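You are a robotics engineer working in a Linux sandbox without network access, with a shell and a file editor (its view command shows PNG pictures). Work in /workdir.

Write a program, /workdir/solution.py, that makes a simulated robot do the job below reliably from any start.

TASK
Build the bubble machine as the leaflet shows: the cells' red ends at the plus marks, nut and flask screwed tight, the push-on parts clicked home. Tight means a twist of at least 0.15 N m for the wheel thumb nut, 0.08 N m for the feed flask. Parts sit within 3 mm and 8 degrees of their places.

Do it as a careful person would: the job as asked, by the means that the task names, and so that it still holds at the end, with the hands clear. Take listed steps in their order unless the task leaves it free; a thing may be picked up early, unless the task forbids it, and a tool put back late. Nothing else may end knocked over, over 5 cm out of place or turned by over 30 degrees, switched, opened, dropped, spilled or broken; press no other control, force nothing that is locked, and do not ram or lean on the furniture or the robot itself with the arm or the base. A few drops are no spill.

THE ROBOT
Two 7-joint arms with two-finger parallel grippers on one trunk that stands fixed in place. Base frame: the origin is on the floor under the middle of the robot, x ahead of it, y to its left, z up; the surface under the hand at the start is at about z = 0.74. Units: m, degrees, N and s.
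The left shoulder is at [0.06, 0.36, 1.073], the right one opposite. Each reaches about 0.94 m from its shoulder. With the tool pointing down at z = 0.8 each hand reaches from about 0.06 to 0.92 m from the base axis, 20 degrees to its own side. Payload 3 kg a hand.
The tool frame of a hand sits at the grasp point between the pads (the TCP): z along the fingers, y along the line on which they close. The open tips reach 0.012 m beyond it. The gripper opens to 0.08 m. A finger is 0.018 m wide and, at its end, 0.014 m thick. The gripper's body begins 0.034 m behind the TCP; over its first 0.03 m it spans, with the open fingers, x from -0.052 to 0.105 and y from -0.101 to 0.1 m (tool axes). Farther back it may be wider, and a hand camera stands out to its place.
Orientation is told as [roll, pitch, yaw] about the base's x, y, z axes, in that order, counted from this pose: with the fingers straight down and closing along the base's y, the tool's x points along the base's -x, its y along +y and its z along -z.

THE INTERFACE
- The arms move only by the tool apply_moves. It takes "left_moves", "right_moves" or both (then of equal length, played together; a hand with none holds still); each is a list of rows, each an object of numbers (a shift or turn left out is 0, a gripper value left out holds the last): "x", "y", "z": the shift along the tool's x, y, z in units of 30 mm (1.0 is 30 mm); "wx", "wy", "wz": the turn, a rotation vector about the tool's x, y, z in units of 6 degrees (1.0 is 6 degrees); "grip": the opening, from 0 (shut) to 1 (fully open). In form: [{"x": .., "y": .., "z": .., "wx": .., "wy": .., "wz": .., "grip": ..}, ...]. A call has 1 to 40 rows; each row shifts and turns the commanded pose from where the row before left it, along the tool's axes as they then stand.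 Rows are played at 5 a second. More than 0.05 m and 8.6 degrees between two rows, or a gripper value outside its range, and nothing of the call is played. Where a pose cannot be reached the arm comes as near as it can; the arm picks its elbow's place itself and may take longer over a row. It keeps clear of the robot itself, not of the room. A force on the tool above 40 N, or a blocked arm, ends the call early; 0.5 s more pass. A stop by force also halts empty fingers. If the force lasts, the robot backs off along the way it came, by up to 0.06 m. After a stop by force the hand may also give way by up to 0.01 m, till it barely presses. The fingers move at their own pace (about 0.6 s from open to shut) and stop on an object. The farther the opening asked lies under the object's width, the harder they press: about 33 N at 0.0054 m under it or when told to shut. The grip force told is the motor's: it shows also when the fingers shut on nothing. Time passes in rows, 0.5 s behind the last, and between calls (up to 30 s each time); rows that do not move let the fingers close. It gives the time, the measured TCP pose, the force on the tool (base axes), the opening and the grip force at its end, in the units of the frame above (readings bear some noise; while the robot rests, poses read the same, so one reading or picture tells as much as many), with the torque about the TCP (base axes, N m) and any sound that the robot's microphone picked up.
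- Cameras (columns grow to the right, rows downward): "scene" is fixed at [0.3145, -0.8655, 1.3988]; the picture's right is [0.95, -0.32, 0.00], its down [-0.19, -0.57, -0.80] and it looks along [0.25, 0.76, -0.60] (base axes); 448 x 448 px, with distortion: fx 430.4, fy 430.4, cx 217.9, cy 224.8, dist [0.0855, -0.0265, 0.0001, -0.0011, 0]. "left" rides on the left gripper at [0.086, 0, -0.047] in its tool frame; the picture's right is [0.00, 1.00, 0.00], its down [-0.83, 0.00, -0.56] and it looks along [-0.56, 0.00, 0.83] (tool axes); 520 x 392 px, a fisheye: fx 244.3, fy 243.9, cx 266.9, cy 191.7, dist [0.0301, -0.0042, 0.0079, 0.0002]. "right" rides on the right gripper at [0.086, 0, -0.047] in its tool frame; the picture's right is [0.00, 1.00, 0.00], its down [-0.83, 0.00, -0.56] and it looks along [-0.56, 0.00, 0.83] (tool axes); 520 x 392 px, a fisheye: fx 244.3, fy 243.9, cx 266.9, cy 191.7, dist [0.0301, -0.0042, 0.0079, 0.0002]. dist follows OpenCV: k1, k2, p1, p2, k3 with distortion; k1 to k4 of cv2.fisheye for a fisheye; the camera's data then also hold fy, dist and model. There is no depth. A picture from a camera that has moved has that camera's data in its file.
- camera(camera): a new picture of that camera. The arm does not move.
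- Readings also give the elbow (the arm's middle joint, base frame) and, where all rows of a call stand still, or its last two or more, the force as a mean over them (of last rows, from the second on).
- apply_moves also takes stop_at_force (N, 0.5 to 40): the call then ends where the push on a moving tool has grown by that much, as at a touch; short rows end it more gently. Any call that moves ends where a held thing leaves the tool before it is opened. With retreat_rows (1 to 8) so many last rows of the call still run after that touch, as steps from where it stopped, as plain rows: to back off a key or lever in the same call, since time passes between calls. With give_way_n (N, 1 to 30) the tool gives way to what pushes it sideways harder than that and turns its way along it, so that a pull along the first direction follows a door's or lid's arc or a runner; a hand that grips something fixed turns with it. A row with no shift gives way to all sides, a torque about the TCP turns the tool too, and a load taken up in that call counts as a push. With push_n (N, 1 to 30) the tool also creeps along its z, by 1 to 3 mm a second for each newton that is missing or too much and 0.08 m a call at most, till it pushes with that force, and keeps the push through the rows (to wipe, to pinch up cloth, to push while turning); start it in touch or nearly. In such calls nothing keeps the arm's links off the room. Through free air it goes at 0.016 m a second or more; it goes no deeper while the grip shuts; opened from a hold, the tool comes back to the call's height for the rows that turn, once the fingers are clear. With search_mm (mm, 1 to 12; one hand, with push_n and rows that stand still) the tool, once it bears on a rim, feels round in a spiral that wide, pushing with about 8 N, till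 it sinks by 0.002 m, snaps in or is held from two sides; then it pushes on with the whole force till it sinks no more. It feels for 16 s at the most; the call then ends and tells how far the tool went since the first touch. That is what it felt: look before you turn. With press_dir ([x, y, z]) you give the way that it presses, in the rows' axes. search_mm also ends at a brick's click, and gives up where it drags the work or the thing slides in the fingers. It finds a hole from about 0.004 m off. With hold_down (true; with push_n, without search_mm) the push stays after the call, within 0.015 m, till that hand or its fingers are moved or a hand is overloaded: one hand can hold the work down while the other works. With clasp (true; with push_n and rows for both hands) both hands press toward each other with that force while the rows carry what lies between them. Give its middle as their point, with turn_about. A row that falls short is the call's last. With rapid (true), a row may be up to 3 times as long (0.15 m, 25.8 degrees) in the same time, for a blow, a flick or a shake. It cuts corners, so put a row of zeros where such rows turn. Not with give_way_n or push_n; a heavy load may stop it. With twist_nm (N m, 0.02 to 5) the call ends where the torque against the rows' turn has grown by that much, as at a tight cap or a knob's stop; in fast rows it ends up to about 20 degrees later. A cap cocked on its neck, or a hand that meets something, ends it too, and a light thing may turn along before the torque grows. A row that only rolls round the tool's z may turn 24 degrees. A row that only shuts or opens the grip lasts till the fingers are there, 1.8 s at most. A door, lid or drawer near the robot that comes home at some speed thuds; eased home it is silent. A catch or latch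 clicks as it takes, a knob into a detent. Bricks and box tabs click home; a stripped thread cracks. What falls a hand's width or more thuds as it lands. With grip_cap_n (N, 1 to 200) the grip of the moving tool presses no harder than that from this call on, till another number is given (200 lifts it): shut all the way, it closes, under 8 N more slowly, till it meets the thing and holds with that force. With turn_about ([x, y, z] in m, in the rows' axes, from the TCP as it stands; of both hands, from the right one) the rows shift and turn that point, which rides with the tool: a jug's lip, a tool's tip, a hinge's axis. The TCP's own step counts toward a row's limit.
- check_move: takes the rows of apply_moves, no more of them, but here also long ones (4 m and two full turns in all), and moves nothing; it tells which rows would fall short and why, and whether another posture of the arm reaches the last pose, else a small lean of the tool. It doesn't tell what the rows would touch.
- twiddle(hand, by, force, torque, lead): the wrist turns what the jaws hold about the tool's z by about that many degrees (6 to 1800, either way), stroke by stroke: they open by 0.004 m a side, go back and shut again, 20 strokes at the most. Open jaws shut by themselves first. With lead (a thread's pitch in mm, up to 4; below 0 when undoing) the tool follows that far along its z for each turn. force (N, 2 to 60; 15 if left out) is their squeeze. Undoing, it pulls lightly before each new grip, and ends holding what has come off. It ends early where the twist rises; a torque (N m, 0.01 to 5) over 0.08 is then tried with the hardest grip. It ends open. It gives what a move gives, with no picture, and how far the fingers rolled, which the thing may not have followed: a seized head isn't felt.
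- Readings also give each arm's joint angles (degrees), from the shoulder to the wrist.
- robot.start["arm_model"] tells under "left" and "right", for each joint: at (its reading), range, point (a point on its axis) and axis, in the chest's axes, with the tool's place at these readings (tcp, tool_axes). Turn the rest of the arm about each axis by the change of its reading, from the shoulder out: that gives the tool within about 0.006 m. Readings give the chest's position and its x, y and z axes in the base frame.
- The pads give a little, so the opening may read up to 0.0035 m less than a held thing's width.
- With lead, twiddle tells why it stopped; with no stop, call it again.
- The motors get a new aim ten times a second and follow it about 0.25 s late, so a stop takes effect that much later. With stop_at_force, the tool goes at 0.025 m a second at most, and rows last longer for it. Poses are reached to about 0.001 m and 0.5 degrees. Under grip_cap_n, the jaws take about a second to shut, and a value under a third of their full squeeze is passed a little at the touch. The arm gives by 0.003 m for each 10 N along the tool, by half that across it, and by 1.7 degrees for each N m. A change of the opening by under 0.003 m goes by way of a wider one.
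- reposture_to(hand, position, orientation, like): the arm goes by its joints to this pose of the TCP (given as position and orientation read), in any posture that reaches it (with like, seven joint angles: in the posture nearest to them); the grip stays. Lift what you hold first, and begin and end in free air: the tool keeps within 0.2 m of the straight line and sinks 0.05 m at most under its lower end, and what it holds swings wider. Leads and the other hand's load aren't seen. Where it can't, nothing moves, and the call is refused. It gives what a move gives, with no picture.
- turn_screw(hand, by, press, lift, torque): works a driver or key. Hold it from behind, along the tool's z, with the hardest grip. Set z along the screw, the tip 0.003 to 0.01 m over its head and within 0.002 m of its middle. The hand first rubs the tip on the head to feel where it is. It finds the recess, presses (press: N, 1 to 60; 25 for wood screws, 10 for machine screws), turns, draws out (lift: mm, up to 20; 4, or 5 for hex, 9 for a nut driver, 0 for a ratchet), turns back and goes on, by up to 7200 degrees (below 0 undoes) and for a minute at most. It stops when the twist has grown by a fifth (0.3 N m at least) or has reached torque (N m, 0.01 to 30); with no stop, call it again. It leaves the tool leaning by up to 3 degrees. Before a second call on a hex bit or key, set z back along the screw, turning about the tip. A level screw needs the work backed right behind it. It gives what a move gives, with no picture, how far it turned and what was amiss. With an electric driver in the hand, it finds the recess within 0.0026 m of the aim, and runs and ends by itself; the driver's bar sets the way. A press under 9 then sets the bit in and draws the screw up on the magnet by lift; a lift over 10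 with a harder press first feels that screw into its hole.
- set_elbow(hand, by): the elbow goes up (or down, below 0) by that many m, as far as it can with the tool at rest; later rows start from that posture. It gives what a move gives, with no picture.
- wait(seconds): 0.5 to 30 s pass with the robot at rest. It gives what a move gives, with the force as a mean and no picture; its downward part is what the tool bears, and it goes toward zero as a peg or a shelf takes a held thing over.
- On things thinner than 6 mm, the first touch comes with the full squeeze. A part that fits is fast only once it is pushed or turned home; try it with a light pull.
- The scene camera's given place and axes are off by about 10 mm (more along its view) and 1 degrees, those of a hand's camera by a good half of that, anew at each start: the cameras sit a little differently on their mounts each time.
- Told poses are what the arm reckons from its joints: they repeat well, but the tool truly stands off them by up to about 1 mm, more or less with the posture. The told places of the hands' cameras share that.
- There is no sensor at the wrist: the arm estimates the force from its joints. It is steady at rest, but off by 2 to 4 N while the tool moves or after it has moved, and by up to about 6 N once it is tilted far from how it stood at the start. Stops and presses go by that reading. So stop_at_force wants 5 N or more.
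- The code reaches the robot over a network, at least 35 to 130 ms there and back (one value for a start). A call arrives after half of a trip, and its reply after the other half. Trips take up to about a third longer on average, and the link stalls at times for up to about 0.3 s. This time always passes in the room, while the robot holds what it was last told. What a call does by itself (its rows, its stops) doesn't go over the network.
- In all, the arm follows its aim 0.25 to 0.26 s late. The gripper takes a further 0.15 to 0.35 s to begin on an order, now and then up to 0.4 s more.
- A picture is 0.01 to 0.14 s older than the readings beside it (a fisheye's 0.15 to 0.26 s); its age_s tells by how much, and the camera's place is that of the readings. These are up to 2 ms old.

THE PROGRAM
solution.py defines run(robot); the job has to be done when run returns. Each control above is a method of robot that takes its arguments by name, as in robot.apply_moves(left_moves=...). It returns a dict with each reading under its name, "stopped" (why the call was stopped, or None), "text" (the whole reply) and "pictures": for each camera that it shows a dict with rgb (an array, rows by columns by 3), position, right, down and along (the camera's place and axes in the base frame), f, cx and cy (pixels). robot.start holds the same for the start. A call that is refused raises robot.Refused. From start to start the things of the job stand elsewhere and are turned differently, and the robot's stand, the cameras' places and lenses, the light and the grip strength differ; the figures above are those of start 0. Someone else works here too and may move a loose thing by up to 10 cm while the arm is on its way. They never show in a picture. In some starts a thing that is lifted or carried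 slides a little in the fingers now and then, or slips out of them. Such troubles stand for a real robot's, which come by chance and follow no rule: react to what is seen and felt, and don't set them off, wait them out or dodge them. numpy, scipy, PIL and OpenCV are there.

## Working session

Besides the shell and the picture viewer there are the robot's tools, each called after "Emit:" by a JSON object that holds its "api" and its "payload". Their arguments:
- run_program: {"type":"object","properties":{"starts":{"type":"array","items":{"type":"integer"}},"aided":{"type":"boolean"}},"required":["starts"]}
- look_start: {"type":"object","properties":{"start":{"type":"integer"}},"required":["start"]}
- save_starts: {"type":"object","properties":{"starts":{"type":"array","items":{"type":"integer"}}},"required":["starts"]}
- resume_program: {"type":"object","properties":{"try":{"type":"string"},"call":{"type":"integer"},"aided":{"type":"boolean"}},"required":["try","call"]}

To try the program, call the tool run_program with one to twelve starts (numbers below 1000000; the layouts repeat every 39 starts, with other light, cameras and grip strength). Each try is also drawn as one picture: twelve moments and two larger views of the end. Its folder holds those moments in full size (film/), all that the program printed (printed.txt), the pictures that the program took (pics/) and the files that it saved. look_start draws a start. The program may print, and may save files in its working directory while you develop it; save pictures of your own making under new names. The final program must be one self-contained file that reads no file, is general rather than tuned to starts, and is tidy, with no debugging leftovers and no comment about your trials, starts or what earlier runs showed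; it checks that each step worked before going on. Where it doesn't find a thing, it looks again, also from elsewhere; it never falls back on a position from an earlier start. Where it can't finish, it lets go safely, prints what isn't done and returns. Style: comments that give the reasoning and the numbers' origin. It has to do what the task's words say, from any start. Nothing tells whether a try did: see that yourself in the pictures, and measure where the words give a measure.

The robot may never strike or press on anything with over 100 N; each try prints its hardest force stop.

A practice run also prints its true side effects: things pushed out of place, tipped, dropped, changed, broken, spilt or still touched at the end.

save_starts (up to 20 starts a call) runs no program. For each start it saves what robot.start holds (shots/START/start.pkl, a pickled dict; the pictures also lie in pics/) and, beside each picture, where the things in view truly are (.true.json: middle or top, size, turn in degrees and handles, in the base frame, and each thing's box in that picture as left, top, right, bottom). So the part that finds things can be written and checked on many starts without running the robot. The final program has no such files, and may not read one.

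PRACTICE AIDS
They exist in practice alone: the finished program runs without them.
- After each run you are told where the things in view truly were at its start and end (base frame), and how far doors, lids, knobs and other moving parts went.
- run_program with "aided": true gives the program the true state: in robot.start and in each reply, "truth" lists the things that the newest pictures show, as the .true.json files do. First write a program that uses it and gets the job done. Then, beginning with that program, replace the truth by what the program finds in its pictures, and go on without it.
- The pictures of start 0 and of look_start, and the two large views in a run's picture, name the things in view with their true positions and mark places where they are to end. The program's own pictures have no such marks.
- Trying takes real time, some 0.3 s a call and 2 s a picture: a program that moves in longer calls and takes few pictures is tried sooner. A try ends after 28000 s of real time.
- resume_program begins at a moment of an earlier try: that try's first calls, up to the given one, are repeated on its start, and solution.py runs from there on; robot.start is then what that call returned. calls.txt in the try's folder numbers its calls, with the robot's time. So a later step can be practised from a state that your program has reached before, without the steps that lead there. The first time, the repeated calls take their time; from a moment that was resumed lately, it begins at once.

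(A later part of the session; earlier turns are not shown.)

Emit:
{"api": "run_program", "payload": {"starts": [2,5,7,10,12,13,15,17,19,22,24,27], "aided": true}}

```text
start 2: the program ran to its end; ended at 1256 s after 590 calls; force stops 0; side effects: none; picture: runs/011_start2/film.png
truly, at the start (base frame, m): machine base middle [0.574, -0.026, 0.792], turned -95.0 degrees; battery cell middle [0.422, 0.219, 0.75], turned 125.0 degrees; battery cell middle [0.421, 0.058, 0.747], turned -40.0 degrees; wheel gearbox middle [0.718, 0.111, 0.785], turned 38.0 degrees; drip dish middle [0.741, 0.181, 0.753], turned -179.0 degrees; foam wick middle [0.411, 0.342, 0.766], turned 80.0 degrees; bubble wand middle [0.433, -0.251, 0.747], turned -177.0 degrees; bubble wand middle [0.428, -0.478, 0.747], turned -129.0 degrees; bubble wand middle [0.656, -0.25, 0.747], turned 104.0 degrees; bubble wand middle [0.458, -0.367, 0.747], turned -90.0 degrees; bubble wand middle [0.55, -0.309, 0.747], turned -11.0 degrees; bubble wand middle [0.434, -0.174, 0.747], turned 144.0 degrees; wheel hub middle [0.746, -0.325, 0.749], turned 4.0 degrees; battery cover middle [0.45, -0.049, 0.75], turned -85.0 degrees; speed knob middle [0.441, -0.302, 0.749], turned 100.0 degrees; fan motor middle [0.584, 0.154, 0.759], turned 18.0 degrees
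truly, at the end (base frame, m): machine base middle [0.574, -0.026, 0.792], turned -95.0 degrees; battery cell middle [0.533, 0.376, 0.747], turned -156.0 degrees; battery cell middle [0.538, 0.295, 0.747], turned -148.0 degrees; wheel gearbox middle [0.726, 0.118, 0.785], turned 34.0 degrees; drip dish middle [0.741, 0.181, 0.753], turned -179.0 degrees; foam wick middle [0.734, 0.432, 0.766], turned 100.0 degrees; bubble wand middle [0.75, 0.314, 0.747], turned 120.0 degrees; bubble wand middle [0.561, -0.549, 0.747], turned -167.0 degrees; bubble wand middle [0.495, -0.493, 0.747], turned 60.0 degrees; bubble wand middle [0.458, -0.367, 0.747], turned -90.0 degrees; bubble wand middle [0.55, -0.309, 0.747], turned -11.0 degrees; bubble wand middle [0.617, -0.664, 0.747], turned -65.0 degrees; wheel hub middle [0.746, -0.325, 0.749], turned 4.0 degrees; battery cover middle [0.434, -0.052, 0.75], turned -87.0 degrees; speed knob middle [0.441, -0.302, 0.749], turned 100.0 degrees; fan motor middle [0.464, -0.1, 0.752], turned 2.0 degrees
the right hand couldn't reach its goal; looking from elsewhere
the right hand couldn't reach its goal; looking from elsewhere
the right hand couldn't reach its goal; looking from elsewhere
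the right hand couldn't reach its goal; looking from elsewhere
the right hand couldn't reach its goal; looking from elsewhere
the foam wick slipped out of the fingers; trying again
the left hand couldn't reach its goal; looking from elsewhere
the left hand couldn't reach its goal; looking from elsewhere
the left hand couldn't reach its goal; looking from elsewhere
the left hand couldn't reach its goal; looking from elsewhere
the left hand couldn't reach its goal; looking from elsewhere
Stopped: the right hand couldn't reach its goal
Not mounted: wheel hub, battery cover, air duct, drip dish, wheel thumb nut, wheel gearbox, foam wick, feed flask, fan, bubble wand, bubble wand, bubble wand, bubble wand, bubble wand, bubble wand, battery cell, battery cell, feed arm, speed knob, fan motor.

start 5: the program ran to its end; ended at 1321 s after 573 calls; force stops 0; side effects: none; picture: runs/011_start5/film.png
truly, at the start (base frame, m): machine base middle [0.522, -0.07, 0.792], turned -90.0 degrees; battery cell middle [0.486, 0.194, 0.747], turned 148.0 degrees; battery cell middle [0.561, 0.262, 0.747], turned -4.0 degrees; wheel gearbox middle [0.66, 0.247, 0.785], turned -30.0 degrees; drip dish middle [0.709, 0.135, 0.753], turned -105.0 degrees; foam wick middle [0.551, 0.13, 0.766], turned -26.0 degrees; bubble wand middle [0.392, -0.295, 0.747], turned 80.0 degrees; bubble wand middle [0.511, -0.366, 0.747], turned -175.0 degrees; bubble wand middle [0.394, -0.186, 0.747], turned -122.0 degrees; bubble wand middle [0.609, -0.265, 0.747], turned -152.0 degrees; bubble wand middle [0.479, -0.27, 0.747], turned 28.0 degrees; bubble wand middle [0.427, -0.454, 0.747], turned -109.0 degrees; wheel hub middle [0.663, -0.475, 0.749], turned -59.0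 degrees; battery cover middle [0.374, -0.043, 0.75], turned -80.0 degrees; speed knob middle [0.689, -0.233, 0.749], turned -10.0 degrees; fan motor middle [0.711, -0.048, 0.759], turned -154.0 degrees
truly, at the end (base frame, m): machine base middle [0.522, -0.07, 0.792], turned -90.0 degrees; battery cell middle [0.481, -0.027, 0.767], turned -163.0 degrees; wheel gearbox middle [0.6, 0.24, 0.785], turned -59.0 degrees; drip dish middle [0.709, 0.135, 0.753], turned -105.0 degrees; bubble wand middle [0.392, -0.295, 0.747], turned 80.0 degrees; bubble wand middle [0.511, -0.366, 0.747], turned -175.0 degrees; bubble wand middle [0.394, -0.186, 0.747], turned -122.0 degrees; bubble wand middle [0.609, -0.265, 0.747], turned -152.0 degrees; bubble wand middle [0.479, -0.27, 0.747], turned 28.0 degrees; bubble wand middle [0.427, -0.454, 0.747], turned -109.0 degrees; wheel hub middle [0.777, -0.479, 0.749], turned -130.0 degrees; battery cover middle [0.374, -0.043, 0.75], turned -80.0 degrees; speed knob middle [0.605, -0.511, 0.749], turned -76.0 degrees; fan motor middle [0.711, -0.048, 0.759], turned -154.0 degrees; fan middle [0.579, 0.379, 0.752], turned 45.0 degrees; air duct middle [0.75, 0.39, 0.768], turned 81.0 degrees
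Not mounted: wheel hub, battery cover, air duct, drip dish, wheel thumb nut, wheel gearbox, foam wick, feed flask, fan, bubble wand, bubble wand, bubble wand, bubble wand, bubble wand, bubble wand, battery cell, battery cell, feed arm, speed knob, fan motor.

start 7: the program ran to its end; ended at 1281 s after 561 calls; force stops 0; side effects: none; picture: runs/011_start7/film.png
truly, at the start (base frame, m): machine base middle [0.583, 0.018, 0.792], turned -92.0 degrees; battery cell middle [0.415, 0.297, 0.747], turned 140.0 degrees; battery cell middle [0.631, 0.26, 0.747], turned -31.0 degrees; wheel gearbox middle [0.479, 0.298, 0.785], turned 74.0 degrees; drip dish middle [0.453, 0.45, 0.753], turned 63.0 degrees; foam wick middle [0.549, 0.376, 0.766], turned -169.0 degrees; bubble wand middle [0.631, -0.414, 0.747], turned -57.0 degrees; bubble wand middle [0.469, -0.389, 0.747], turned -70.0 degrees; bubble wand middle [0.814, -0.308, 0.747], turned -158.0 degrees; bubble wand middle [0.647, -0.197, 0.747], turned 71.0 degrees; bubble wand middle [0.507, -0.194, 0.747], turned 48.0 degrees; bubble wand middle [0.419, -0.147, 0.747], turned -136.0 degrees; wheel hub middle [0.767, -0.192, 0.749], turned 56.0 degrees; battery cover middle [0.418, 0.003, 0.75], turned 95.0 degrees; speed knob middle [0.513, -0.265, 0.749], turned 1.0 degrees; fan motor middle [0.71, 0.02, 0.759], turned 164.0 degrees
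truly, at the end (base frame, m): machine base middle [0.583, 0.018, 0.792], turned -92.0 degrees; battery cell middle [0.51, 0.525, 0.747], turned -93.0 degrees; battery cell middle [0.631, 0.26, 0.747], turned -31.0 degrees; wheel gearbox middle [0.794, 0.495, 0.785], turned 60.0 degrees; drip dish middle [0.453, 0.45, 0.753], turned 63.0 degrees; foam wick middle [0.69, 0.57, 0.766], turned 178.0 degrees; bubble wand middle [0.712, -0.38, 0.747], turned 60.0 degrees; bubble wand middle [0.469, -0.389, 0.747], turned -70.0 degrees; bubble wand middle [0.829, -0.278, 0.747], turned -179.0 degrees; bubble wand middle [0.556, -0.255, 0.747], turned 90.0 degrees; bubble wand middle [0.54, -0.509, 0.747], turned -30.0 degrees; bubble wand middle [0.419, -0.147, 0.747], turned -136.0 degrees; wheel hub middle [0.767, -0.192, 0.749], turned 56.0 degrees; battery cover middle [0.418, 0.003, 0.75], turned 95.0 degrees; speed knob middle [0.676, -0.176, 0.749], turned 63.0 degrees; fan motor middle [0.569, 0.528, 0.752], turned -95.0 degrees
Not mounted: wheel hub, battery cover, air duct, drip dish, wheel thumb nut, wheel gearbox, foam wick, feed flask, fan, bubble wand, bubble wand, bubble wand, bubble wand, bubble wand, bubble wand, battery cell, battery cell, feed arm, speed knob, fan motor.

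start 10: the program ran to its end; ended at 1376 s after 608 calls; force stops 0; side effects: none; picture: runs/011_start10/film.png
truly, at the start (base frame, m): machine base middle [0.579, -0.104, 0.792], turned -90.0 degrees; battery cell middle [0.386, 0.161, 0.747], turned -111.0 degrees; battery cell middle [0.502, 0.124, 0.753], turned -97.0 degrees; wheel gearbox middle [0.661, 0.252, 0.785], turned -69.0 degrees; drip dish middle [0.54, 0.251, 0.753], turned 73.0 degrees; foam wick middle [0.448, 0.25, 0.766], turned 27.0 degrees; bubble wand middle [0.423, -0.33, 0.747], turned 48.0 degrees; bubble wand middle [0.462, -0.156, 0.747], turned 95.0 degrees; bubble wand middle [0.596, -0.514, 0.747], turned -25.0 degrees; bubble wand middle [0.538, -0.41, 0.747], turned -87.0 degrees; bubble wand middle [0.525, -0.3, 0.747], turned 107.0 degrees; bubble wand middle [0.677, -0.365, 0.747], turned 115.0 degrees; wheel hub middle [0.395, -0.474, 0.749], turned -122.0 degrees; battery cover middle [0.441, -0.009, 0.75], turned -71.0 degrees; speed knob middle [0.399, -0.128, 0.749], turned 105.0 degrees; fan motor middle [0.434, 0.339, 0.759], turned 37.0 degrees
truly, at the end (base frame, m): machine base middle [0.579, -0.104, 0.792], turned -90.0 degrees; battery cell middle [0.588, 0.346, 0.747], turned -145.0 degrees; battery cell middle [0.613, -0.168, 0.785], turned -26.0 degrees; wheel gearbox middle [0.661, 0.252, 0.785], turned -69.0 degrees; drip dish middle [0.54, 0.251, 0.753], turned 73.0 degrees; foam wick middle [0.448, 0.25, 0.766], turned 27.0 degrees; bubble wand middle [0.423, -0.33, 0.747], turned 48.0 degrees; bubble wand middle [0.585, -0.51, 0.747], turned -150.0 degrees; bubble wand middle [0.611, -0.629, 0.747], turned 121.0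 degrees; bubble wand middle [0.538, -0.41, 0.747], turned -87.0 degrees; bubble wand middle [0.525, -0.3, 0.747], turned 107.0 degrees; bubble wand middle [0.629, -0.376, 0.747], turned 90.0 degrees; wheel hub middle [0.52, -0.679, 0.749], turned 115.0 degrees; battery cover middle [0.441, -0.009, 0.75], turned -71.0 degrees; speed knob middle [0.399, -0.128, 0.749], turned 105.0 degrees; fan motor middle [0.516, 0.347, 0.752], turned -27.0 degrees
the fingers didn't close on the bubble wand; trying again
Not mounted: wheel hub, battery cover, air duct, drip dish, wheel thumb nut, wheel gearbox, foam wick, feed flask, fan, bubble wand, bubble wand, bubble wand, bubble wand, bubble wand, bubble wand, battery cell, battery cell, feed arm, speed knob, fan motor.

start 12: the program ran to its end; ended at 1224 s after 547 calls; force stops 0; side effects: none; picture: runs/011_start12/film.png
truly, at the start (base frame, m): machine base middle [0.567, -0.12, 0.792], turned -93.0 degrees; battery cell middle [0.446, 0.19, 0.747], turned 52.0 degrees; battery cell middle [0.512, 0.194, 0.747], turned -50.0 degrees; wheel gearbox middle [0.747, 0.26, 0.785], turned -29.0 degrees; drip dish middle [0.585, 0.19, 0.753], turned 49.0 degrees; foam wick middle [0.67, 0.327, 0.766], turned -130.0 degrees; bubble wand middle [0.436, -0.145, 0.747], turned 168.0 degrees; bubble wand middle [0.418, -0.308, 0.747], turned -109.0 degrees; bubble wand middle [0.446, -0.549, 0.747], turned -123.0 degrees; bubble wand middle [0.674, -0.295, 0.747], turned -6.0 degrees; bubble wand middle [0.579, -0.313, 0.747], turned 93.0 degrees; bubble wand middle [0.411, -0.213, 0.747], turned -19.0 degrees; wheel hub middle [0.692, -0.392, 0.749], turned -2.0 degrees; battery cover middle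 [0.451, -0.035, 0.75], turned -91.0 degrees; speed knob middle [0.696, 0.082, 0.749], turned 45.0 degrees; fan motor middle [0.388, -0.074, 0.759], turned -121.0 degrees
truly, at the end (base frame, m): machine base middle [0.595, -0.131, 0.792], turned -93.0 degrees; battery cell middle [0.446, 0.19, 0.747], turned 52.0 degrees; battery cell middle [0.512, 0.194, 0.747], turned -50.0 degrees; wheel gearbox middle [0.837, 0.197, 0.752], turned 168.0 degrees; drip dish middle [0.629, 0.347, 0.753], turned -144.0 degrees; foam wick middle [0.511, 0.434, 0.766], turned 151.0 degrees; bubble wand middle [0.41, -0.145, 0.747], turned 170.0 degrees; bubble wand middle [0.593, -0.783, 0.747], turned -99.0 degrees; bubble wand middle [0.666, -0.65, 0.747], turned 14.0 degrees; bubble wand middle [0.495, -0.733, 0.747], turned -65.0 degrees; bubble wand middle [0.579, -0.313, 0.747], turned 92.0 degrees; bubble wand middle [0.525, -0.645, 0.747], turned -150.0 degrees; wheel hub middle [0.642, -0.426, 0.749], turned -98.0 degrees; battery cover middle [0.465, -0.087, 0.75], turned -90.0 degrees; speed knob middle [0.696, 0.082, 0.749], turned 45.0 degrees; fan motor middle [0.772, -0.31, 0.752], turned 149.0 degrees
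the bubble wand slipped out of the fingers; trying again
Not mounted: wheel hub, battery cover, air duct, drip dish, wheel thumb nut, wheel gearbox, foam wick, feed flask, fan, bubble wand, bubble wand, bubble wand, bubble wand, bubble wand, bubble wand, battery cell, battery cell, feed arm, speed knob, fan motor.

start 13: the program ran to its end; ended at 1253 s after 576 calls; force stops 0; side effects: none; picture: runs/011_start13/film.png
truly, at the start (base frame, m): machine base middle [0.57, -0.102, 0.792], turned -90.0 degrees; battery cell middle [0.485, 0.1, 0.753], turned 169.0 degrees; battery cell middle [0.588, 0.112, 0.747], turned -111.0 degrees; wheel gearbox middle [0.775, -0.131, 0.785], turned 116.0 degrees; drip dish middle [0.704, 0.132, 0.753], turned 178.0 degrees; foam wick middle [0.407, 0.197, 0.766], turned 48.0 degrees; bubble wand middle [0.425, -0.308, 0.747], turned 109.0 degrees; bubble wand middle [0.474, -0.462, 0.747], turned 16.0 degrees; bubble wand middle [0.629, -0.31, 0.747], turned 96.0 degrees; bubble wand middle [0.495, -0.534, 0.747], turned 6.0 degrees; bubble wand middle [0.492, -0.363, 0.747], turned 94.0 degrees; bubble wand middle [0.607, -0.417, 0.747], turned 24.0 degrees; wheel hub middle [0.725, -0.311, 0.749], turned 4.0 degrees; battery cover middle [0.444, -0.027, 0.75], turned -86.0 degrees; speed knob middle [0.679, 0.065, 0.749], turned -50.0 degrees; fan motor middle [0.433, -0.126, 0.759], turned 113.0 degrees
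truly, at the end (base frame, m): machine base middle [0.57, -0.102, 0.792], turned -90.0 degrees; battery cell middle [0.485, 0.1, 0.753], turned 169.0 degrees; battery cell middle [0.615, 0.315, 0.747], turned 30.0 degrees; wheel gearbox middle [0.775, -0.131, 0.785], turned 116.0 degrees; drip dish middle [0.64, -0.549, 0.753], turned -131.0 degrees; foam wick middle [0.689, 0.449, 0.766], turned 128.0 degrees; bubble wand middle [0.425, -0.308, 0.747], turned 109.0 degrees; bubble wand middle [0.474, -0.462, 0.747], turned 16.0 degrees; bubble wand middle [0.629, -0.31, 0.747], turned 96.0 degrees; bubble wand middle [0.72, -0.522, 0.747], turned 127.0 degrees; bubble wand middle [0.492, -0.363, 0.747], turned 94.0 degrees; bubble wand middle [0.624, -0.449, 0.747], turned 13.0 degrees; wheel hub middle [0.725, -0.311, 0.749], turned 4.0 degrees; battery cover middle [0.444, -0.027, 0.75], turned -86.0 degrees; speed knob middle [0.524, 0.163, 0.749], turned 22.0 degrees; fan motor middle [0.433, -0.126, 0.759], turned 113.0 degrees
Not mounted: wheel hub, battery cover, air duct, drip dish, wheel thumb nut, wheel gearbox, foam wick, feed flask, fan, bubble wand, bubble wand, bubble wand, bubble wand, bubble wand, bubble wand, battery cell, battery cell, feed arm, speed knob, fan motor.

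start 15: the program ran to its end; ended at 1347 s after 605 calls; force stops 0; side effects: bm motor on the floor; picture: runs/011_start15/film.png
truly, at the start (base frame, m): machine base middle [0.62, -0.002, 0.792], turned -90.0 degrees; battery cell middle [0.545, 0.265, 0.75], turned 55.0 degrees; battery cell middle [0.602, 0.195, 0.747], turned -72.0 degrees; wheel gearbox middle [0.659, 0.21, 0.785], turned 56.0 degrees; drip dish middle [0.653, 0.313, 0.753], turned 179.0 degrees; foam wick middle [0.725, 0.324, 0.766], turned -30.0 degrees; bubble wand middle [0.457, -0.208, 0.747], turned 80.0 degrees; bubble wand middle [0.551, -0.435, 0.747], turned 163.0 degrees; bubble wand middle [0.777, -0.295, 0.747], turned 85.0 degrees; bubble wand middle [0.505, -0.359, 0.747], turned 145.0 degrees; bubble wand middle [0.488, 0.11, 0.747], turned -52.0 degrees; bubble wand middle [0.588, -0.262, 0.747], turned -160.0 degrees; wheel hub middle [0.771, -0.158, 0.749], turned -41.0 degrees; battery cover middle [0.476, -0.068, 0.75], turned -78.0 degrees; speed knob middle [0.619, -0.182, 0.749], turned -57.0 degrees; fan motor middle [0.468, 0.309, 0.759], turned 114.0 degrees
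truly, at the end (base frame, m): machine base middle [0.62, -0.002, 0.792], turned -90.0 degrees; battery cell middle [0.545, 0.265, 0.75], turned 55.0 degrees; battery cell middle [0.602, 0.195, 0.747], turned -72.0 degrees; wheel gearbox middle [0.735, 0.57, 0.785], turned 0.0 degrees; drip dish middle [0.721, 0.691, 0.753], turned -30.0 degrees; foam wick middle [0.555, 0.495, 0.766], turned -48.0 degrees; bubble wand middle [0.457, -0.208, 0.747], turned 80.0 degrees; bubble wand middle [0.595, 0.049, 0.77], turned -134.0 degrees; bubble wand middle [0.777, -0.295, 0.747], turned 85.0 degrees; bubble wand middle [0.646, -0.344, 0.747], turned -119.0 degrees; bubble wand middle [0.83, 0.398, 0.747], turned -115.0 degrees; bubble wand middle [0.588, -0.262, 0.747], turned -160.0 degrees; wheel hub middle [0.757, -0.482, 0.749], turned -116.0 degrees; battery cover middle [0.48, -0.003, 0.75], turned -81.0 degrees; speed knob middle [0.477, -0.454, 0.749], turned -49.0 degrees; fan motor middle [0.649, 0.747, 0.019], turned -110.0 degrees
Not mounted: wheel hub, battery cover, air duct, drip dish, wheel thumb nut, wheel gearbox, foam wick, feed flask, fan, bubble wand, bubble wand, bubble wand, bubble wand, bubble wand, bubble wand, battery cell, battery cell, feed arm, speed knob, fan motor.

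start 17: the program ran to its end; ended at 1645 s after 735 calls; force stops 0; side effects: none; picture: runs/011_start17/film.png
truly, at the start (base frame, m): machine base middle [0.565, -0.003, 0.792], turned -92.0 degrees; battery cell middle [0.395, 0.154, 0.747], turned 135.0 degrees; battery cell middle [0.512, 0.186, 0.753], turned -176.0 degrees; wheel gearbox middle [0.811, 0.339, 0.785], turned 149.0 degrees; drip dish middle [0.655, 0.338, 0.753], turned -2.0 degrees; foam wick middle [0.654, 0.198, 0.766], turned -10.0 degrees; bubble wand middle [0.483, -0.411, 0.747], turned -97.0 degrees; bubble wand middle [0.591, -0.453, 0.747], turned 174.0 degrees; bubble wand middle [0.519, -0.189, 0.747], turned -86.0 degrees; bubble wand middle [0.793, -0.293, 0.747], turned -157.0 degrees; bubble wand middle [0.558, -0.343, 0.747], turned -34.0 degrees; bubble wand middle [0.582, -0.253, 0.747], turned 110.0 degrees; wheel hub middle [0.719, -0.138, 0.749], turned -7.0 degrees; battery cover middle [0.442, 0.002, 0.75], turned -97.0 degrees; speed knob middle [0.438, -0.154, 0.749], turned -92.0 degrees; fan motor middle [0.58, 0.292, 0.759], turned 30.0 degrees
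truly, at the end (base frame, m): machine base middle [0.565, -0.003, 0.792], turned -92.0 degrees; battery cell middle [0.533, -0.16, 0.747], turned 0.0 degrees; battery cell middle [0.659, -0.063, 0.747], turned -13.0 degrees; wheel gearbox middle [0.811, 0.339, 0.785], turned 150.0 degrees; drip dish middle [0.655, 0.338, 0.753], turned -2.0 degrees; foam wick middle [0.654, 0.198, 0.766], turned -10.0 degrees; bubble wand middle [0.483, -0.411, 0.747], turned -97.0 degrees; bubble wand middle [0.59, -0.457, 0.747], turned 179.0 degrees; bubble wand middle [0.517, -0.2, 0.747], turned -90.0 degrees; bubble wand middle [0.793, -0.293, 0.747], turned -157.0 degrees; bubble wand middle [0.573, -0.17, 0.743], turned 45.0 degrees; bubble wand middle [0.582, -0.253, 0.747], turned 110.0 degrees; wheel hub middle [0.688, -0.34, 0.749], turned 16.0 degrees; battery cover middle [0.54, 0.647, 0.75], turned -59.0 degrees; speed knob middle [0.514, -0.556, 0.749], turned 90.0 degrees; fan motor middle [0.526, 0.464, 0.752], turned 31.0 degrees
the fingers met something on their way down to the battery cell; trying again
the fingers met something on their way down to the battery cell; trying again
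the fingers met something on their way down to the battery cell; trying again
the fingers met something on their way down to the battery cell; trying again
the fingers met something on their way down to the battery cell; trying again
the fingers met something on their way down to the battery cell; trying again
Not mounted: wheel hub, battery cover, air duct, drip dish, wheel thumb nut, wheel gearbox, foam wick, feed flask, fan, bubble wand, bubble wand, bubble wand, bubble wand, bubble wand, bubble wand, battery cell, battery cell, feed arm, speed knob, fan motor.

start 19: the program ran to its end; ended at 1229 s after 560 calls; force stops 0; side effects: none; picture: runs/011_start19/film.png
truly, at the start (base frame, m): machine base middle [0.576, 0.009, 0.792], turned -94.0 degrees; battery cell middle [0.578, 0.306, 0.747], turned 148.0 degrees; battery cell middle [0.54, 0.23, 0.747], turned -54.0 degrees; wheel gearbox middle [0.714, 0.221, 0.785], turned -118.0 degrees; drip dish middle [0.57, 0.381, 0.753], turned -121.0 degrees; foam wick middle [0.467, 0.347, 0.766], turned -88.0 degrees; bubble wand middle [0.407, -0.194, 0.747], turned -42.0 degrees; bubble wand middle [0.454, -0.084, 0.747], turned -71.0 degrees; bubble wand middle [0.619, -0.21, 0.747], turned 38.0 degrees; bubble wand middle [0.513, -0.173, 0.747], turned -5.0 degrees; bubble wand middle [0.726, -0.181, 0.747], turned 0.0 degrees; bubble wand middle [0.524, -0.406, 0.747], turned 105.0 degrees; wheel hub middle [0.794, -0.349, 0.749], turned -73.0 degrees; battery cover middle [0.414, 0.059, 0.75], turned -92.0 degrees; speed knob middle [0.696, -0.073, 0.749], turned -144.0 degrees; fan motor middle [0.752, 0.29, 0.759], turned -41.0 degrees
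truly, at the end (base frame, m): machine base middle [0.576, 0.009, 0.792], turned -94.0 degrees; battery cell middle [0.63, 0.315, 0.747], turned -47.0 degrees; battery cell middle [0.54, 0.23, 0.747], turned -54.0 degrees; drip dish middle [0.601, -0.344, 0.753], turned 114.0 degrees; bubble wand middle [0.525, 0.33, 0.747], turned -60.0 degrees; bubble wand middle [0.457, -0.31, 0.747], turned -144.0 degrees; bubble wand middle [0.619, -0.21, 0.747], turned 38.0 degrees; bubble wand middle [0.513, -0.173, 0.747], turned -5.0 degrees; bubble wand middle [0.726, -0.181, 0.747], turned 0.0 degrees; bubble wand middle [0.524, -0.406, 0.747], turned 105.0 degrees; wheel hub middle [0.794, -0.349, 0.749], turned -73.0 degrees; battery cover middle [0.414, 0.059, 0.75], turned -92.0 degrees; speed knob middle [0.696, -0.073, 0.749], turned -144.0 degrees; fan motor middle [0.781, 0.556, 0.759], turned -157.0 degrees; fan middle [0.687, 0.385, 0.752], turned 81.0 degrees; air duct middle [0.641, 0.214, 0.768], turned -58.0 degrees
Not mounted: wheel hub, battery cover, air duct, drip dish, wheel thumb nut, wheel gearbox, foam wick, feed flask, fan, bubble wand, bubble wand, bubble wand, bubble wand, bubble wand, bubble wand, battery cell, battery cell, feed arm, speed knob, fan motor.

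start 22: the program ran to its end; ended at 1261 s after 568 calls; force stops 0; side effects: none; picture: runs/011_start22/film.png
truly, at the start (base frame, m): machine base middle [0.613, -0.048, 0.792], turned -92.0 degrees; battery cell middle [0.481, 0.126, 0.753], turned -180.0 degrees; battery cell middle [0.516, 0.203, 0.751], turned 59.0 degrees; wheel gearbox middle [0.597, 0.161, 0.785], turned 98.0 degrees; drip dish middle [0.732, 0.33, 0.753], turned 104.0 degrees; foam wick middle [0.664, 0.246, 0.766], turned -120.0 degrees; bubble wand middle [0.526, -0.364, 0.747], turned 66.0 degrees; bubble wand middle [0.458, -0.469, 0.747], turned 89.0 degrees; bubble wand middle [0.735, -0.392, 0.747], turned 99.0 degrees; bubble wand middle [0.484, -0.126, 0.747], turned -99.0 degrees; bubble wand middle [0.508, -0.235, 0.747], turned -152.0 degrees; bubble wand middle [0.575, -0.473, 0.747], turned -88.0 degrees; wheel hub middle [0.774, -0.26, 0.749], turned -117.0 degrees; battery cover middle [0.472, -0.008, 0.75], turned -91.0 degrees; speed knob middle [0.424, -0.19, 0.749], turned -37.0 degrees; fan motor middle [0.716, 0.121, 0.759], turned 180.0 degrees
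truly, at the end (base frame, m): machine base middle [0.613, -0.048, 0.792], turned -92.0 degrees; battery cell middle [0.481, 0.126, 0.753], turned -180.0 degrees; battery cell middle [0.618, -0.002, 0.785], turned -15.0 degrees; wheel gearbox middle [0.597, 0.161, 0.785], turned 98.0 degrees; drip dish middle [0.761, 0.39, 0.753], turned -10.0 degrees; foam wick middle [0.569, 0.495, 0.766], turned 130.0 degrees; bubble wand middle [0.526, -0.364, 0.747], turned 66.0 degrees; bubble wand middle [0.458, -0.469, 0.747], turned 89.0 degrees; bubble wand middle [0.752, -0.389, 0.747], turned -120.0 degrees; bubble wand middle [0.645, -0.585, 0.747], turned -120.0 degrees; bubble wand middle [0.631, -0.329, 0.747], turned 29.0 degrees; bubble wand middle [0.575, -0.473, 0.747], turned -88.0 degrees; wheel hub middle [0.774, -0.26, 0.749], turned -117.0 degrees; battery cover middle [0.464, -0.007, 0.75], turned -97.0 degrees; speed knob middle [0.424, -0.19, 0.749], turned -37.0 degrees; fan motor middle [0.485, -0.071, 0.758], turned 63.0 degrees
Not mounted: wheel hub, battery cover, air duct, drip dish, wheel thumb nut, wheel gearbox, foam wick, feed flask, fan, bubble wand, bubble wand, bubble wand, bubble wand, bubble wand, bubble wand, battery cell, battery cell, feed arm, speed knob, fan motor.

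start 24: the program ran to its end; ended at 1196 s after 598 calls; force stops 0; side effects: bm wand3 on the floor; bm flask on the floor; picture: runs/011_start24/film.png
truly, at the start (base frame, m): machine base middle [0.513, 0.033, 0.792], turned -96.0 degrees; battery cell middle [0.443, 0.24, 0.753], turned 14.0 degrees; battery cell middle [0.468, 0.335, 0.75], turned 76.0 degrees; wheel gearbox middle [0.492, 0.433, 0.785], turned 3.0 degrees; drip dish middle [0.379, 0.434, 0.753], turned -88.0 degrees; foam wick middle [0.348, 0.125, 0.766], turned -168.0 degrees; bubble wand middle [0.367, 0.002, 0.747], turned 97.0 degrees; bubble wand middle [0.52, -0.344, 0.747], turned -79.0 degrees; bubble wand middle [0.435, -0.172, 0.747], turned -113.0 degrees; bubble wand middle [0.374, -0.092, 0.747], turned 9.0 degrees; bubble wand middle [0.653, -0.074, 0.747], turned -72.0 degrees; bubble wand middle [0.747, -0.342, 0.747], turned -35.0 degrees; wheel hub middle [0.796, -0.21, 0.749], turned 56.0 degrees; battery cover middle [0.397, 0.139, 0.75], turned -90.0 degrees; speed knob middle [0.679, 0.102, 0.749], turned 0.0 degrees; fan motor middle [0.558, 0.324, 0.759], turned -132.0 degrees
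truly, at the end (base frame, m): machine base middle [0.513, 0.033, 0.792], turned -96.0 degrees; battery cell middle [0.646, 0.555, 0.747], turned 60.0 degrees; battery cell middle [0.565, 0.319, 0.747], turned -129.0 degrees; wheel gearbox middle [0.494, 0.372, 0.752], turned 2.0 degrees; drip dish middle [0.575, 0.733, 0.753], turned -115.0 degrees; foam wick middle [0.555, 0.002, 0.773], turned -105.0 degrees; bubble wand middle [0.367, 0.002, 0.747], turned 97.0 degrees; bubble wand middle [0.52, -0.344, 0.747], turned -79.0 degrees; bubble wand middle [0.452, -0.134, 0.747], turned -109.0 degrees; bubble wand middle [0.827, -0.381, 0.003], turned 102.0 degrees; bubble wand middle [0.653, -0.074, 0.747], turned -72.0 degrees; bubble wand middle [0.747, -0.342, 0.747], turned -35.0 degrees; wheel hub middle [0.796, -0.21, 0.749], turned 56.0 degrees; battery cover middle [0.462, 0.588, 0.75], turned 120.0 degrees; speed knob middle [0.651, 0.4, 0.749], turned -174.0 degrees; fan motor middle [0.821, 0.457, 0.759], turned -141.0 degrees
the right hand couldn't reach its goal; trying again
the right hand couldn't reach its goal; trying again
the right hand couldn't reach its goal; trying again
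the right hand couldn't reach its goal; trying again
the right hand couldn't reach its goal; trying again
the right hand couldn't reach its goal; trying again
the right hand couldn't reach its goal; looking from elsewhere
the right hand couldn't reach its goal; looking from elsewhere
the right hand couldn't reach its goal; looking from elsewhere
the right hand couldn't reach its goal; looking from elsewhere
the right hand couldn't reach its goal; looking from elsewhere
Stopped: the right hand couldn't reach its goal
Not mounted: wheel hub, battery cover, air duct, drip dish, wheel thumb nut, wheel gearbox, foam wick, feed flask, fan, bubble wand, bubble wand, bubble wand, bubble wand, bubble wand, bubble wand, battery cell, battery cell, feed arm, speed knob, fan motor.

start 27: the program ran to its end; ended at 1281 s after 598 calls; force stops 0; side effects: none; picture: runs/011_start27/film.png
truly, at the start (base frame, m): machine base middle [0.581, 0.044, 0.792], turned -95.0 degrees; battery cell middle [0.447, 0.194, 0.747], turned -24.0 degrees; battery cell middle [0.527, 0.349, 0.747], turned 167.0 degrees; wheel gearbox middle [0.683, 0.215, 0.785], turned -12.0 degrees; drip dish middle [0.654, 0.33, 0.753], turned -109.0 degrees; foam wick middle [0.768, 0.408, 0.766], turned -47.0 degrees; bubble wand middle [0.432, -0.106, 0.747], turned 172.0 degrees; bubble wand middle [0.453, -0.277, 0.747], turned 50.0 degrees; bubble wand middle [0.79, -0.167, 0.747], turned 89.0 degrees; bubble wand middle [0.567, -0.287, 0.747], turned 112.0 degrees; bubble wand middle [0.509, -0.181, 0.747], turned -83.0 degrees; bubble wand middle [0.657, -0.309, 0.747], turned -32.0 degrees; wheel hub middle [0.645, -0.181, 0.749], turned -90.0 degrees; battery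 cover middle [0.433, 0.053, 0.75], turned 75.0 degrees; speed knob middle [0.615, 0.251, 0.749], turned -74.0 degrees; fan motor middle [0.467, 0.504, 0.759], turned 87.0 degrees
truly, at the end (base frame, m): machine base middle [0.582, 0.045, 0.792], turned -95.0 degrees; battery cell middle [0.447, 0.194, 0.747], turned -24.0 degrees; battery cell middle [0.527, 0.349, 0.747], turned 167.0 degrees; wheel gearbox middle [0.683, 0.216, 0.785], turned -12.0 degrees; drip dish middle [0.507, 0.717, 0.753], turned 171.0 degrees; foam wick middle [0.764, 0.614, 0.766], turned 58.0 degrees; bubble wand middle [0.432, -0.106, 0.747], turned 172.0 degrees; bubble wand middle [0.453, -0.277, 0.747], turned 50.0 degrees; bubble wand middle [0.633, 0.192, 0.754], turned -177.0 degrees; bubble wand middle [0.567, -0.287, 0.747], turned 112.0 degrees; bubble wand middle [0.509, -0.181, 0.747], turned -83.0 degrees; bubble wand middle [0.657, -0.309, 0.747], turned -32.0 degrees; wheel hub middle [0.645, -0.181, 0.749], turned -90.0 degrees; battery cover middle [0.433, 0.053, 0.75], turned 75.0 degrees; speed knob middle [0.544, 0.535, 0.749], turned 28.0 degrees; fan motor middle [0.585, 0.405, 0.759], turned -36.0 degrees
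Not mounted: wheel hub, battery cover, air duct, drip dish, wheel thumb nut, wheel gearbox, foam wick, feed flask, fan, bubble wand, bubble wand, bubble wand, bubble wand, bubble wand, bubble wand, battery cell, battery cell, feed arm, speed knob, fan motor.
```

```bash
cd /workdir/runs; for r in 011_*; do echo == $r; grep -h "GYM\|RESULT\|BASE\|TROUBLE" $r/notes.txt | awk '{ $1=$1; print }' | cut -c1-90 | awk '/GYM/{printf "\n%s", $0; next}{printf " || %s", $0}END{print ""}' | sed 's/RESULT [a-z]* //; s/GYM //' | cut -c1-230; done
```

```text
== 011_start10

123 gearbox left 60.00 18 -> 112.20 table || 130 TROUBLE gym the left hand couldn't reach its goal
132 arm right 22.50 29.40 -> 77.18 table || 165 ready 0 truth None None
165 motor left 52.50 24 -> 104.75 table || 215 lost
215 flask left 52.50 34 -> 109.52 table || 262 ready 1 truth None None
262 wand right 30.00 14 -> 73.44 table || 294 ready 0 truth 0 [-0.22 0.28 0.05]
294 cell left 48.16 13.60 -> 0.72 table || 341 ready 1 truth 169 [0.95 0.61 0.24]
341 cell left 45.00 13.60 -> 0.41 base || 369 lost
369 hub right 15.00 21.80 -> 63.55 table || 402 ready 0 truth 0 [-0.47 -0.10 0.10]
402 wand right 30.00 14 -> 69.08 base || 458 ready 1 truth 0 [-1.00 -1.00 0.05]
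458 wand right 22.50 14 -> 60.42 base || 519 TROUBLE the fingers didn't close on the bubble wand || 597 ready 4 truth 0 [-0.41 0.34 0.05] || 604 BASE again [-0.5 0.1 0.0 -0.0 0.1 6.1]
== 011_start12

55 dish left 45.00 52 -> 100.45 table || 87 ready 0 truth 0 [0.27 -0.17 -0.25]
87 hub right 7.50 21.80 -> 43.03 table || 118 ready 0 truth 0 [-0.50 -0.27 0.10]
118 knob left 15.00 22 -> 54.85 table || 123 TROUBLE gym the speed knob isn't where it was
125 arm right 15.00 17.80 -> 69.39 table || 160 ready 0 truth None None
160 wand right 30.00 14 -> 81.07 table || 191 ready 0 truth 0 [-0.15 0.58 0.05]
191 cover right 37.50 31.60 -> 85.25 table || 200 TROUBLE gym the battery cover slipped out of the fingers
202 motor right 52.50 24 -> 94.79 table || 252 lost
252 wand right 15.00 14 -> 59.86 table || 308 TROUBLE the bubble wand slipped out of the fingers || 383 ready 4 truth 0 [-0.60 0.10 0.05]
383 wand right 7.50 14 -> 63.97 table || 413 ready 0 truth 0 [-0.55 0.20 0.05]
413 flask right 52.50 34 -> 103.59 base || 425 TROUBLE gym the right hand couldn't reach its goal
429 wand right 7.50 14 -> 64.87 table || 460 ready 0 truth 0 [-0.50 -0.46 0.05]
460 gearbox left 60.00 18 -> 102.53 table || 488 no errand 91.07 [837.9 196.9 752.1]
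488 wick left 60.00 26 -> 100.62 table || 536 ready 1 truth 180 [1.00 -1.00 -0.65] || 543 BASE again [0.3 0.1 -0.3 -0.1 0.0 2.6]
== 011_start13

55 gearbox right 52.50 18 -> 90.89 table
60 nut right 30.00 27 -> 82.68 table || 175 gave up
175 fan left 45.00 15.40 -> 86.02 table || 205 ready 0 truth None None
205 motor right 52.50 24 -> 108.29 base || 212 TROUBLE gym the right hand couldn't reach its goal
214 wick left 60.00 26 -> 114.22 table || 264 ready 1 truth 0 [-1.00 -1.00 -0.65]
264 flask left 60.00 34 -> 107.18 table || 310 ready 1 truth None None
310 duct left 52.50 57 -> 93.19 table || 338 ready 0 truth None None
338 dish left 45.00 52 -> 102.02 base || 413 ready 1 truth 0 [-0.35 -0.80 -0.25]
413 wand right 22.50 14 -> 71.25 table || 447 ready 0 truth 0 [-0.06 -0.47 0.05]
447 wand right 15.00 14 -> 70.82 table || 482 ready 0 truth 0 [0.02 -1.08 0.05]
482 cell left 37.50 13.60 -> 6.78 table || 532 ready 1 truth 180 [0.00 0.00 0.24]
532 knob left 37.50 22 -> 87.68 table || 563 ready 0 truth 0 [-0.56 -0.10 0.00] || 572 BASE again [-0.4 0.2 0.0 0.0 0.1 4.1]
== 011_start15

55 cover right 37.50 31.60 -> 76.99 table || 60 TROUBLE gym the battery cover isn't where it was
62 hub right 15.00 21.80 -> 50.46 table || 92 ready 0 truth 0 [-0.49 0.59 0.10]
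92 knob right 30.00 22 -> 81.23 table || 125 ready 0 truth 0 [-0.29 0.45 0.00]
125 duct left 52.50 57 -> 91.88 table || 154 ready 0 truth None None
154 flask left 52.50 34 -> 92.66 table || 203 ready 1 truth None None
203 dish left 37.50 52 -> 92.42 table || 248 ready 1 truth 0 [1.00 1.00 -0.25]
248 nut right 22.50 27 -> 58.55 table || 284 ready 0 truth None None
284 motor left 52.50 24 -> 100.29 table || 365 lost
365 wick left 37.50 26 -> 81.72 table || 412 ready 1 truth 0 [0.00 0.00 -0.65]
412 gearbox left 52.50 18 -> 89.63 table || 473 ready 2 truth 0 [0.00 -0.00 -0.75]
473 wand right 22.50 14 -> 71.56 base || 486 TROUBLE gym the right hand couldn't reach its goal
490 wand left 30.00 14 -> 70.48 table || 521 ready 0 truth 0 [-0.06 -0.45 0.05]
521 wand right 22.50 14 -> 72.39 base || 592 ready 1 truth 0 [0.17 0.47 0.05] || 601 BASE again [0.3 0.3 0.2 0.0 0.0 -0.0]
== 011_start17

55 gearbox left 52.50 18 -> 96.74 base || 59 TROUBLE gym the wheel gearbox isn't where it was
61 nut right 30.00 27 -> 65.55 base || 112 ready 1 truth None None
112 knob right 37.50 22 -> 81.99 table || 180 ready 1 truth 0 [0.78 -0.71 0.00]
180 duct left 60.00 57 -> 109.95 table || 183 TROUBLE gym the left hand was stopped in row 5 (left hand): the force on the tool chan
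185 wick left 45.00 26 -> 80.51 table || 191 TROUBLE gym the left hand couldn't reach its goal
193 arm left 30.00 29.40 -> 66.62 table || 276 ready 2 truth None None
276 hub right 15.00 21.80 -> 62.73 table || 307 ready 0 truth 0 [0.46 -0.25 0.10]
307 cell left 33.62 13.60 -> 167.56 base || 341 ready 0 truth 61 [0.73 0.68 0.24]
341 motor left 52.50 24 -> 91.07 table || 390 lost
390 cover left 37.50 31.60 -> 81.55 table || 474 ready 2 truth 0 [0.35 -0.54 -0.15]
474 wand right 22.50 14 -> 66.24 base || 511 no errand 24.95 [541.6 -33.4 771.5]
511 fan left 52.50 15.40 -> 100.59 table || 542 no errand 130.92 [423.8 409.4 753.3]
542 cell left 30.00 13.60 -> 164.23 base || 581 TROUBLE the fingers met something on their way down to the battery cell || 610 TROUBLE the fingers met something on their way down to the battery cell || 638 TROUBLE the fingers met 
== 011_start19

55 wick left 60.00 26 -> 117.95 table || 117 ready 1 truth 180 [0.54 0.24 -0.65]
117 nut right 22.50 27 -> 78.01 base || 169 ready 2 truth None None
187 duct left 60.00 57 -> 117.18 table || 196 TROUBLE gym the air duct slipped out of the fingers
198 cell left 30.00 50 -> 90.00 table || 227 ready 0 truth 66 [-0.32 0.20 0.24]
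227 motor left 45.00 24 -> 102.34 table || 274 ready 1 truth 0 [1.00 1.00 -0.50]
274 dish left 52.50 52 -> 93.53 base || 322 ready 1 truth 0 [1.00 1.00 -0.25]
322 arm right 37.50 29.40 -> 85.11 table || 405 ready 2 truth None None
405 fan left 52.50 15.40 -> 98.74 table || 438 ready 0 truth None None
438 wand right 15.00 14 -> 71.60 base || 486 ready 1 truth 0 [0.00 0.00 0.05]
486 wand right 22.50 14 -> 61.07 table || 522 ready 0 truth 0 [0.34 -0.18 0.05]
522 gearbox left 60.00 18 -> 98.96 table || 550 ready 0 truth 0 [0.19 0.37 -0.75] || 556 BASE again [-0.0 0.2 0.0 -0.0 0.0 -1.5]
== 011_start2

55 duct left 60.00 57 -> 96.22 table || 84 ready 0 truth None None
84 motor left 37.50 24 -> 83.66 base || 140 lost
140 nut right 30.00 27 -> 69.26 table || 171 ready 0 truth None None
171 arm right 22.50 29.40 -> 68.85 base || 203 no errand 0.00 [559.5 26.7 766.1]
203 cover right 37.50 31.60 -> 73.69 table
208 gearbox left 52.50 18 -> 102.85 table || 214 TROUBLE gym the wheel gearbox isn't where it was
216 cell left 30.00 13.60 -> 11.70 table || 249 ready 0 truth 179 [2.1 -0.5 0.2]
249 wand right 30.00 14 -> 69.58 table || 282 ready 0 truth 0 [1.11 -0.54 0.05]
282 wand right 22.50 14 -> 59.93 table || 348 ready 1 truth 0 [1.6 -0.2 0.0]
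348 wand right 7.50 14 -> 53.71 base || 398 ready 1 truth 0 [0.00 -1.00 0.05]
398 wand right 30.00 14 -> 68.10 table || 420 lost
420 fan left 52.50 15.40 -> 100.89 table || 469 TROUBLE the foam wick slipped out of the fingers || 515 ready 2 truth None None
536 wick left 45.00 26 -> 81.49 table || 542 TROUBLE gym the foam wick isn't where it was
544 knob right 30.00 22 -> 65.64 table || 549 TROUBLE gym the right hand couldn't reach its goal
551 cell left 45.65 13.60 -> 178.34 table || 581 lost
== 011_start22

55 wick left 60.00 26 -> 112.36 table || 102 ready 1 truth 0 [-1.00 0.00 -0.65]
102 motor left 45.00 24 -> 85.47 base || 154 lost
154 dish left 45.00 52 -> 95.71 table || 183 ready 0 truth 0 [0.22 -0.02 -0.25]
183 gearbox left 60.00 18 -> 106.30 table || 188 TROUBLE gym the left hand couldn't reach its goal
190 arm right 7.50 17.80 -> 53.79 table || 225 ready 0 truth None None
225 nut right 22.50 27 -> 66.78 table || 258 ready 0 truth None None
258 duct left 60.00 57 -> 99.65 base || 330 ready 1 truth None None
330 flask right 60.00 34 -> 104.50 table || 335 TROUBLE gym the feed flask isn't where it was
337 cell left 46.72 13.60 -> 13.76 base || 372 lost
394 wand right 15.00 14 -> 70.55 table || 443 ready 1 truth 0 [0.00 0.00 0.05]
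443 wand right 30.00 14 -> 73.28 table || 491 ready 1 truth 0 [2.0 1.0 0.0]
491 wand right 30.00 14 -> 67.39 base || 557 ready 1 truth 0 [0.44 0.91 0.05] || 564 BASE again [0.7 0.5 -0.1 0.0 -0.0 -0.6]
== 011_start24

55 motor left 52.50 24 -> 110.16 table || 85 ready 0 truth 0 [0.32 -0.02 -0.50]
85 knob left 30.00 22 -> 76.11 table || 115 ready 0 truth 0 [1.03 0.46 0.00]
115 cell left 14.99 13.60 -> 41.44 table || 145 ready 0 truth 10 [1.4 0.6 0.2]
145 wand right 30.00 14 -> 69.95 base || 159 TROUBLE gym the right hand couldn't reach its goal
163 cell left 22.50 13.60 -> 167.69 table || 222 ready 1 truth 0 [1.00 0.00 0.24]
222 wand left 30.00 14 -> 80.46 table || 227 TROUBLE gym the left hand couldn't reach its goal
229 dish left 52.50 52 -> 99.83 table || 266 ready 0 truth 0 [0.54 0.72 -0.25]
266 wand right 22.50 14 -> 72.29 base || 269 TROUBLE gym the right hand couldn't reach its goal
271 arm right 30.00 29.40 -> 76.63 table || 274 TROUBLE gym the right hand couldn't reach its goal
276 wand right 30.00 14 -> 68.53 table || 279 TROUBLE gym the right hand couldn't reach its goal
281 wand right 15.00 14 -> 53.50 base || 285 TROUBLE gym the right hand couldn't reach its goal
287 cover left 30.00 31.60 -> 83.96 table || 375 ready 1 truth 0 [0.56 0.04 -0.15]
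399 gearbox left 30.19 18 -> 7.63 base || 402 TROUBLE gym the left hand couldn't reach its goal
404 nut right 30.00 27 -> 73.55 table || 415 TROUBLE gym the right hand couldn't reach its goal
419 wick left 52.50 26 -> 109.73 base || 462 TROUBLE the right hand couldn't reach its goal || 466 TROUBLE the right hand couldn't reach its goal || 471 TROUBLE the right hand couldn't reach its goal || 475 TROUBLE the right hand 
485 wand right 30.00 14 -> 83.74 table || 487 TROUBLE gym the right hand couldn't reach its goal
489 fan left 52.50 15.40 -> 108.82 table || 527 ready 0 truth None None
527 hub right 15.00 21.80 -> 64.57 table || 530 TROUBLE gym the right hand couldn't reach its goal
532 duct left 60.00 57 -> 108.06 base || 567 no errand 90.20 [768.0 38.9 768.6]
567 flask left 60.00 34 -> 99.79 base || 592 lost
== 011_start27

55 flask left 52.50 34 -> 94.51 table || 101 ready 1 truth None None
101 wick left 60.00 26 -> 100.99 table || 178 ready 2 truth 180 [-1.00 -1.12 -0.65]
178 fan left 60.00 15.40 -> 102.25 table || 208 ready 0 truth None None
208 arm right 30.00 17.80 -> 67.78 table || 259 ready 1 truth None None
259 motor left 52.50 24 -> 102.21 base || 314 ready 1 truth 0 [0.00 0.00 -0.50]
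314 cover left 45.00 31.60 -> 88.99 base || 318 TROUBLE gym the left hand couldn't reach its goal
320 knob left 37.50 22 -> 87.20 table || 396 ready 1 truth 0 [0.12 -0.59 0.00]
396 duct left 60.00 57 -> 113.23 table || 446 ready 1 truth None None
446 wand right 22.50 14 -> 80.28 base || 456 TROUBLE gym the right hand was stopped in row 39 (right hand): the arm was blocked; th
460 wand right 30.00 14 -> 73.53 base || 463 TROUBLE gym the right hand couldn't reach its goal
465 dish left 45.00 52 -> 88.10 table || 586 ready 2 truth 0 [-0.2 -1.8 -0.2] || 594 BASE again [-0.2 1.2 -0.1 -0.0 -0.0 5.0]
== 011_start5

55 duct left 52.50 57 -> 110.17 table || 82 ready 0 truth None None
82 fan left 52.50 15.40 -> 92.37 table || 109 no errand 180.00 [578.8 379.5 751.8]
109 arm right 30.00 29.40 -> 84.65 base || 143 no errand 0.00 [517.4 -1.5 766.8]
143 flask right 60.00 34 -> 106.39 base || 198 ready 1 truth None None
198 hub right 15.00 21.80 -> 67.36 table || 234 ready 0 truth 0 [1.08 -0.92 0.10]
234 wick left 60.00 26 -> 105.40 base || 322 ready 3 truth 180 [1.00 0.00 -0.65]
322 knob right 37.50 22 -> 87.02 table || 399 ready 1 truth 0 [1.7 -1.1 0.0]
399 cell left 30.00 13.60 -> 156.75 table || 432 ready 0 truth 2 [-0.03 0.06 0.24]
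432 cell left 37.50 13.60 -> 12.92 base || 562 gave up || 569 BASE again [0.0 -1.3 -0.3 -0.1 0.0 2.6]
== 011_start7

55 no take arm
55 wick left 52.50 26 -> 94.03 table || 150 ready 3 truth 180 [-0.20 0.46 -0.65]
150 cell left 30.00 50 -> 90.00 table || 180 ready 0 truth 83 [-0.10 0.35 0.24]
180 nut right 37.50 27 -> 94.12 table || 211 ready 0 truth None None
236 motor left 30.00 24 -> 67.40 table || 285 lost
285 gearbox left 60.00 18 -> 102.32 table || 332 ready 1 truth 0 [-1.00 0.00 -0.75]
332 wand right 30.00 14 -> 66.34 table || 364 ready 0 truth 0 [-0.41 0.44 0.05]
364 duct left 60.00 57 -> 104.13 table || 393 ready 0 truth None None
393 wand right 15.00 14 -> 57.94 table || 475 ready 2 truth 0 [-0.12 0.04 0.05]
475 knob right 37.50 22 -> 94.83 table || 504 ready 0 truth 0 [-0.29 0.16 0.00]
504 wand right 30.00 14 -> 85.49 base || 550 ready 1 truth 0 [1.00 0.00 0.05] || 557 BASE again [1.0 0.2 -0.6 0.0 -0.1 1.5]
```

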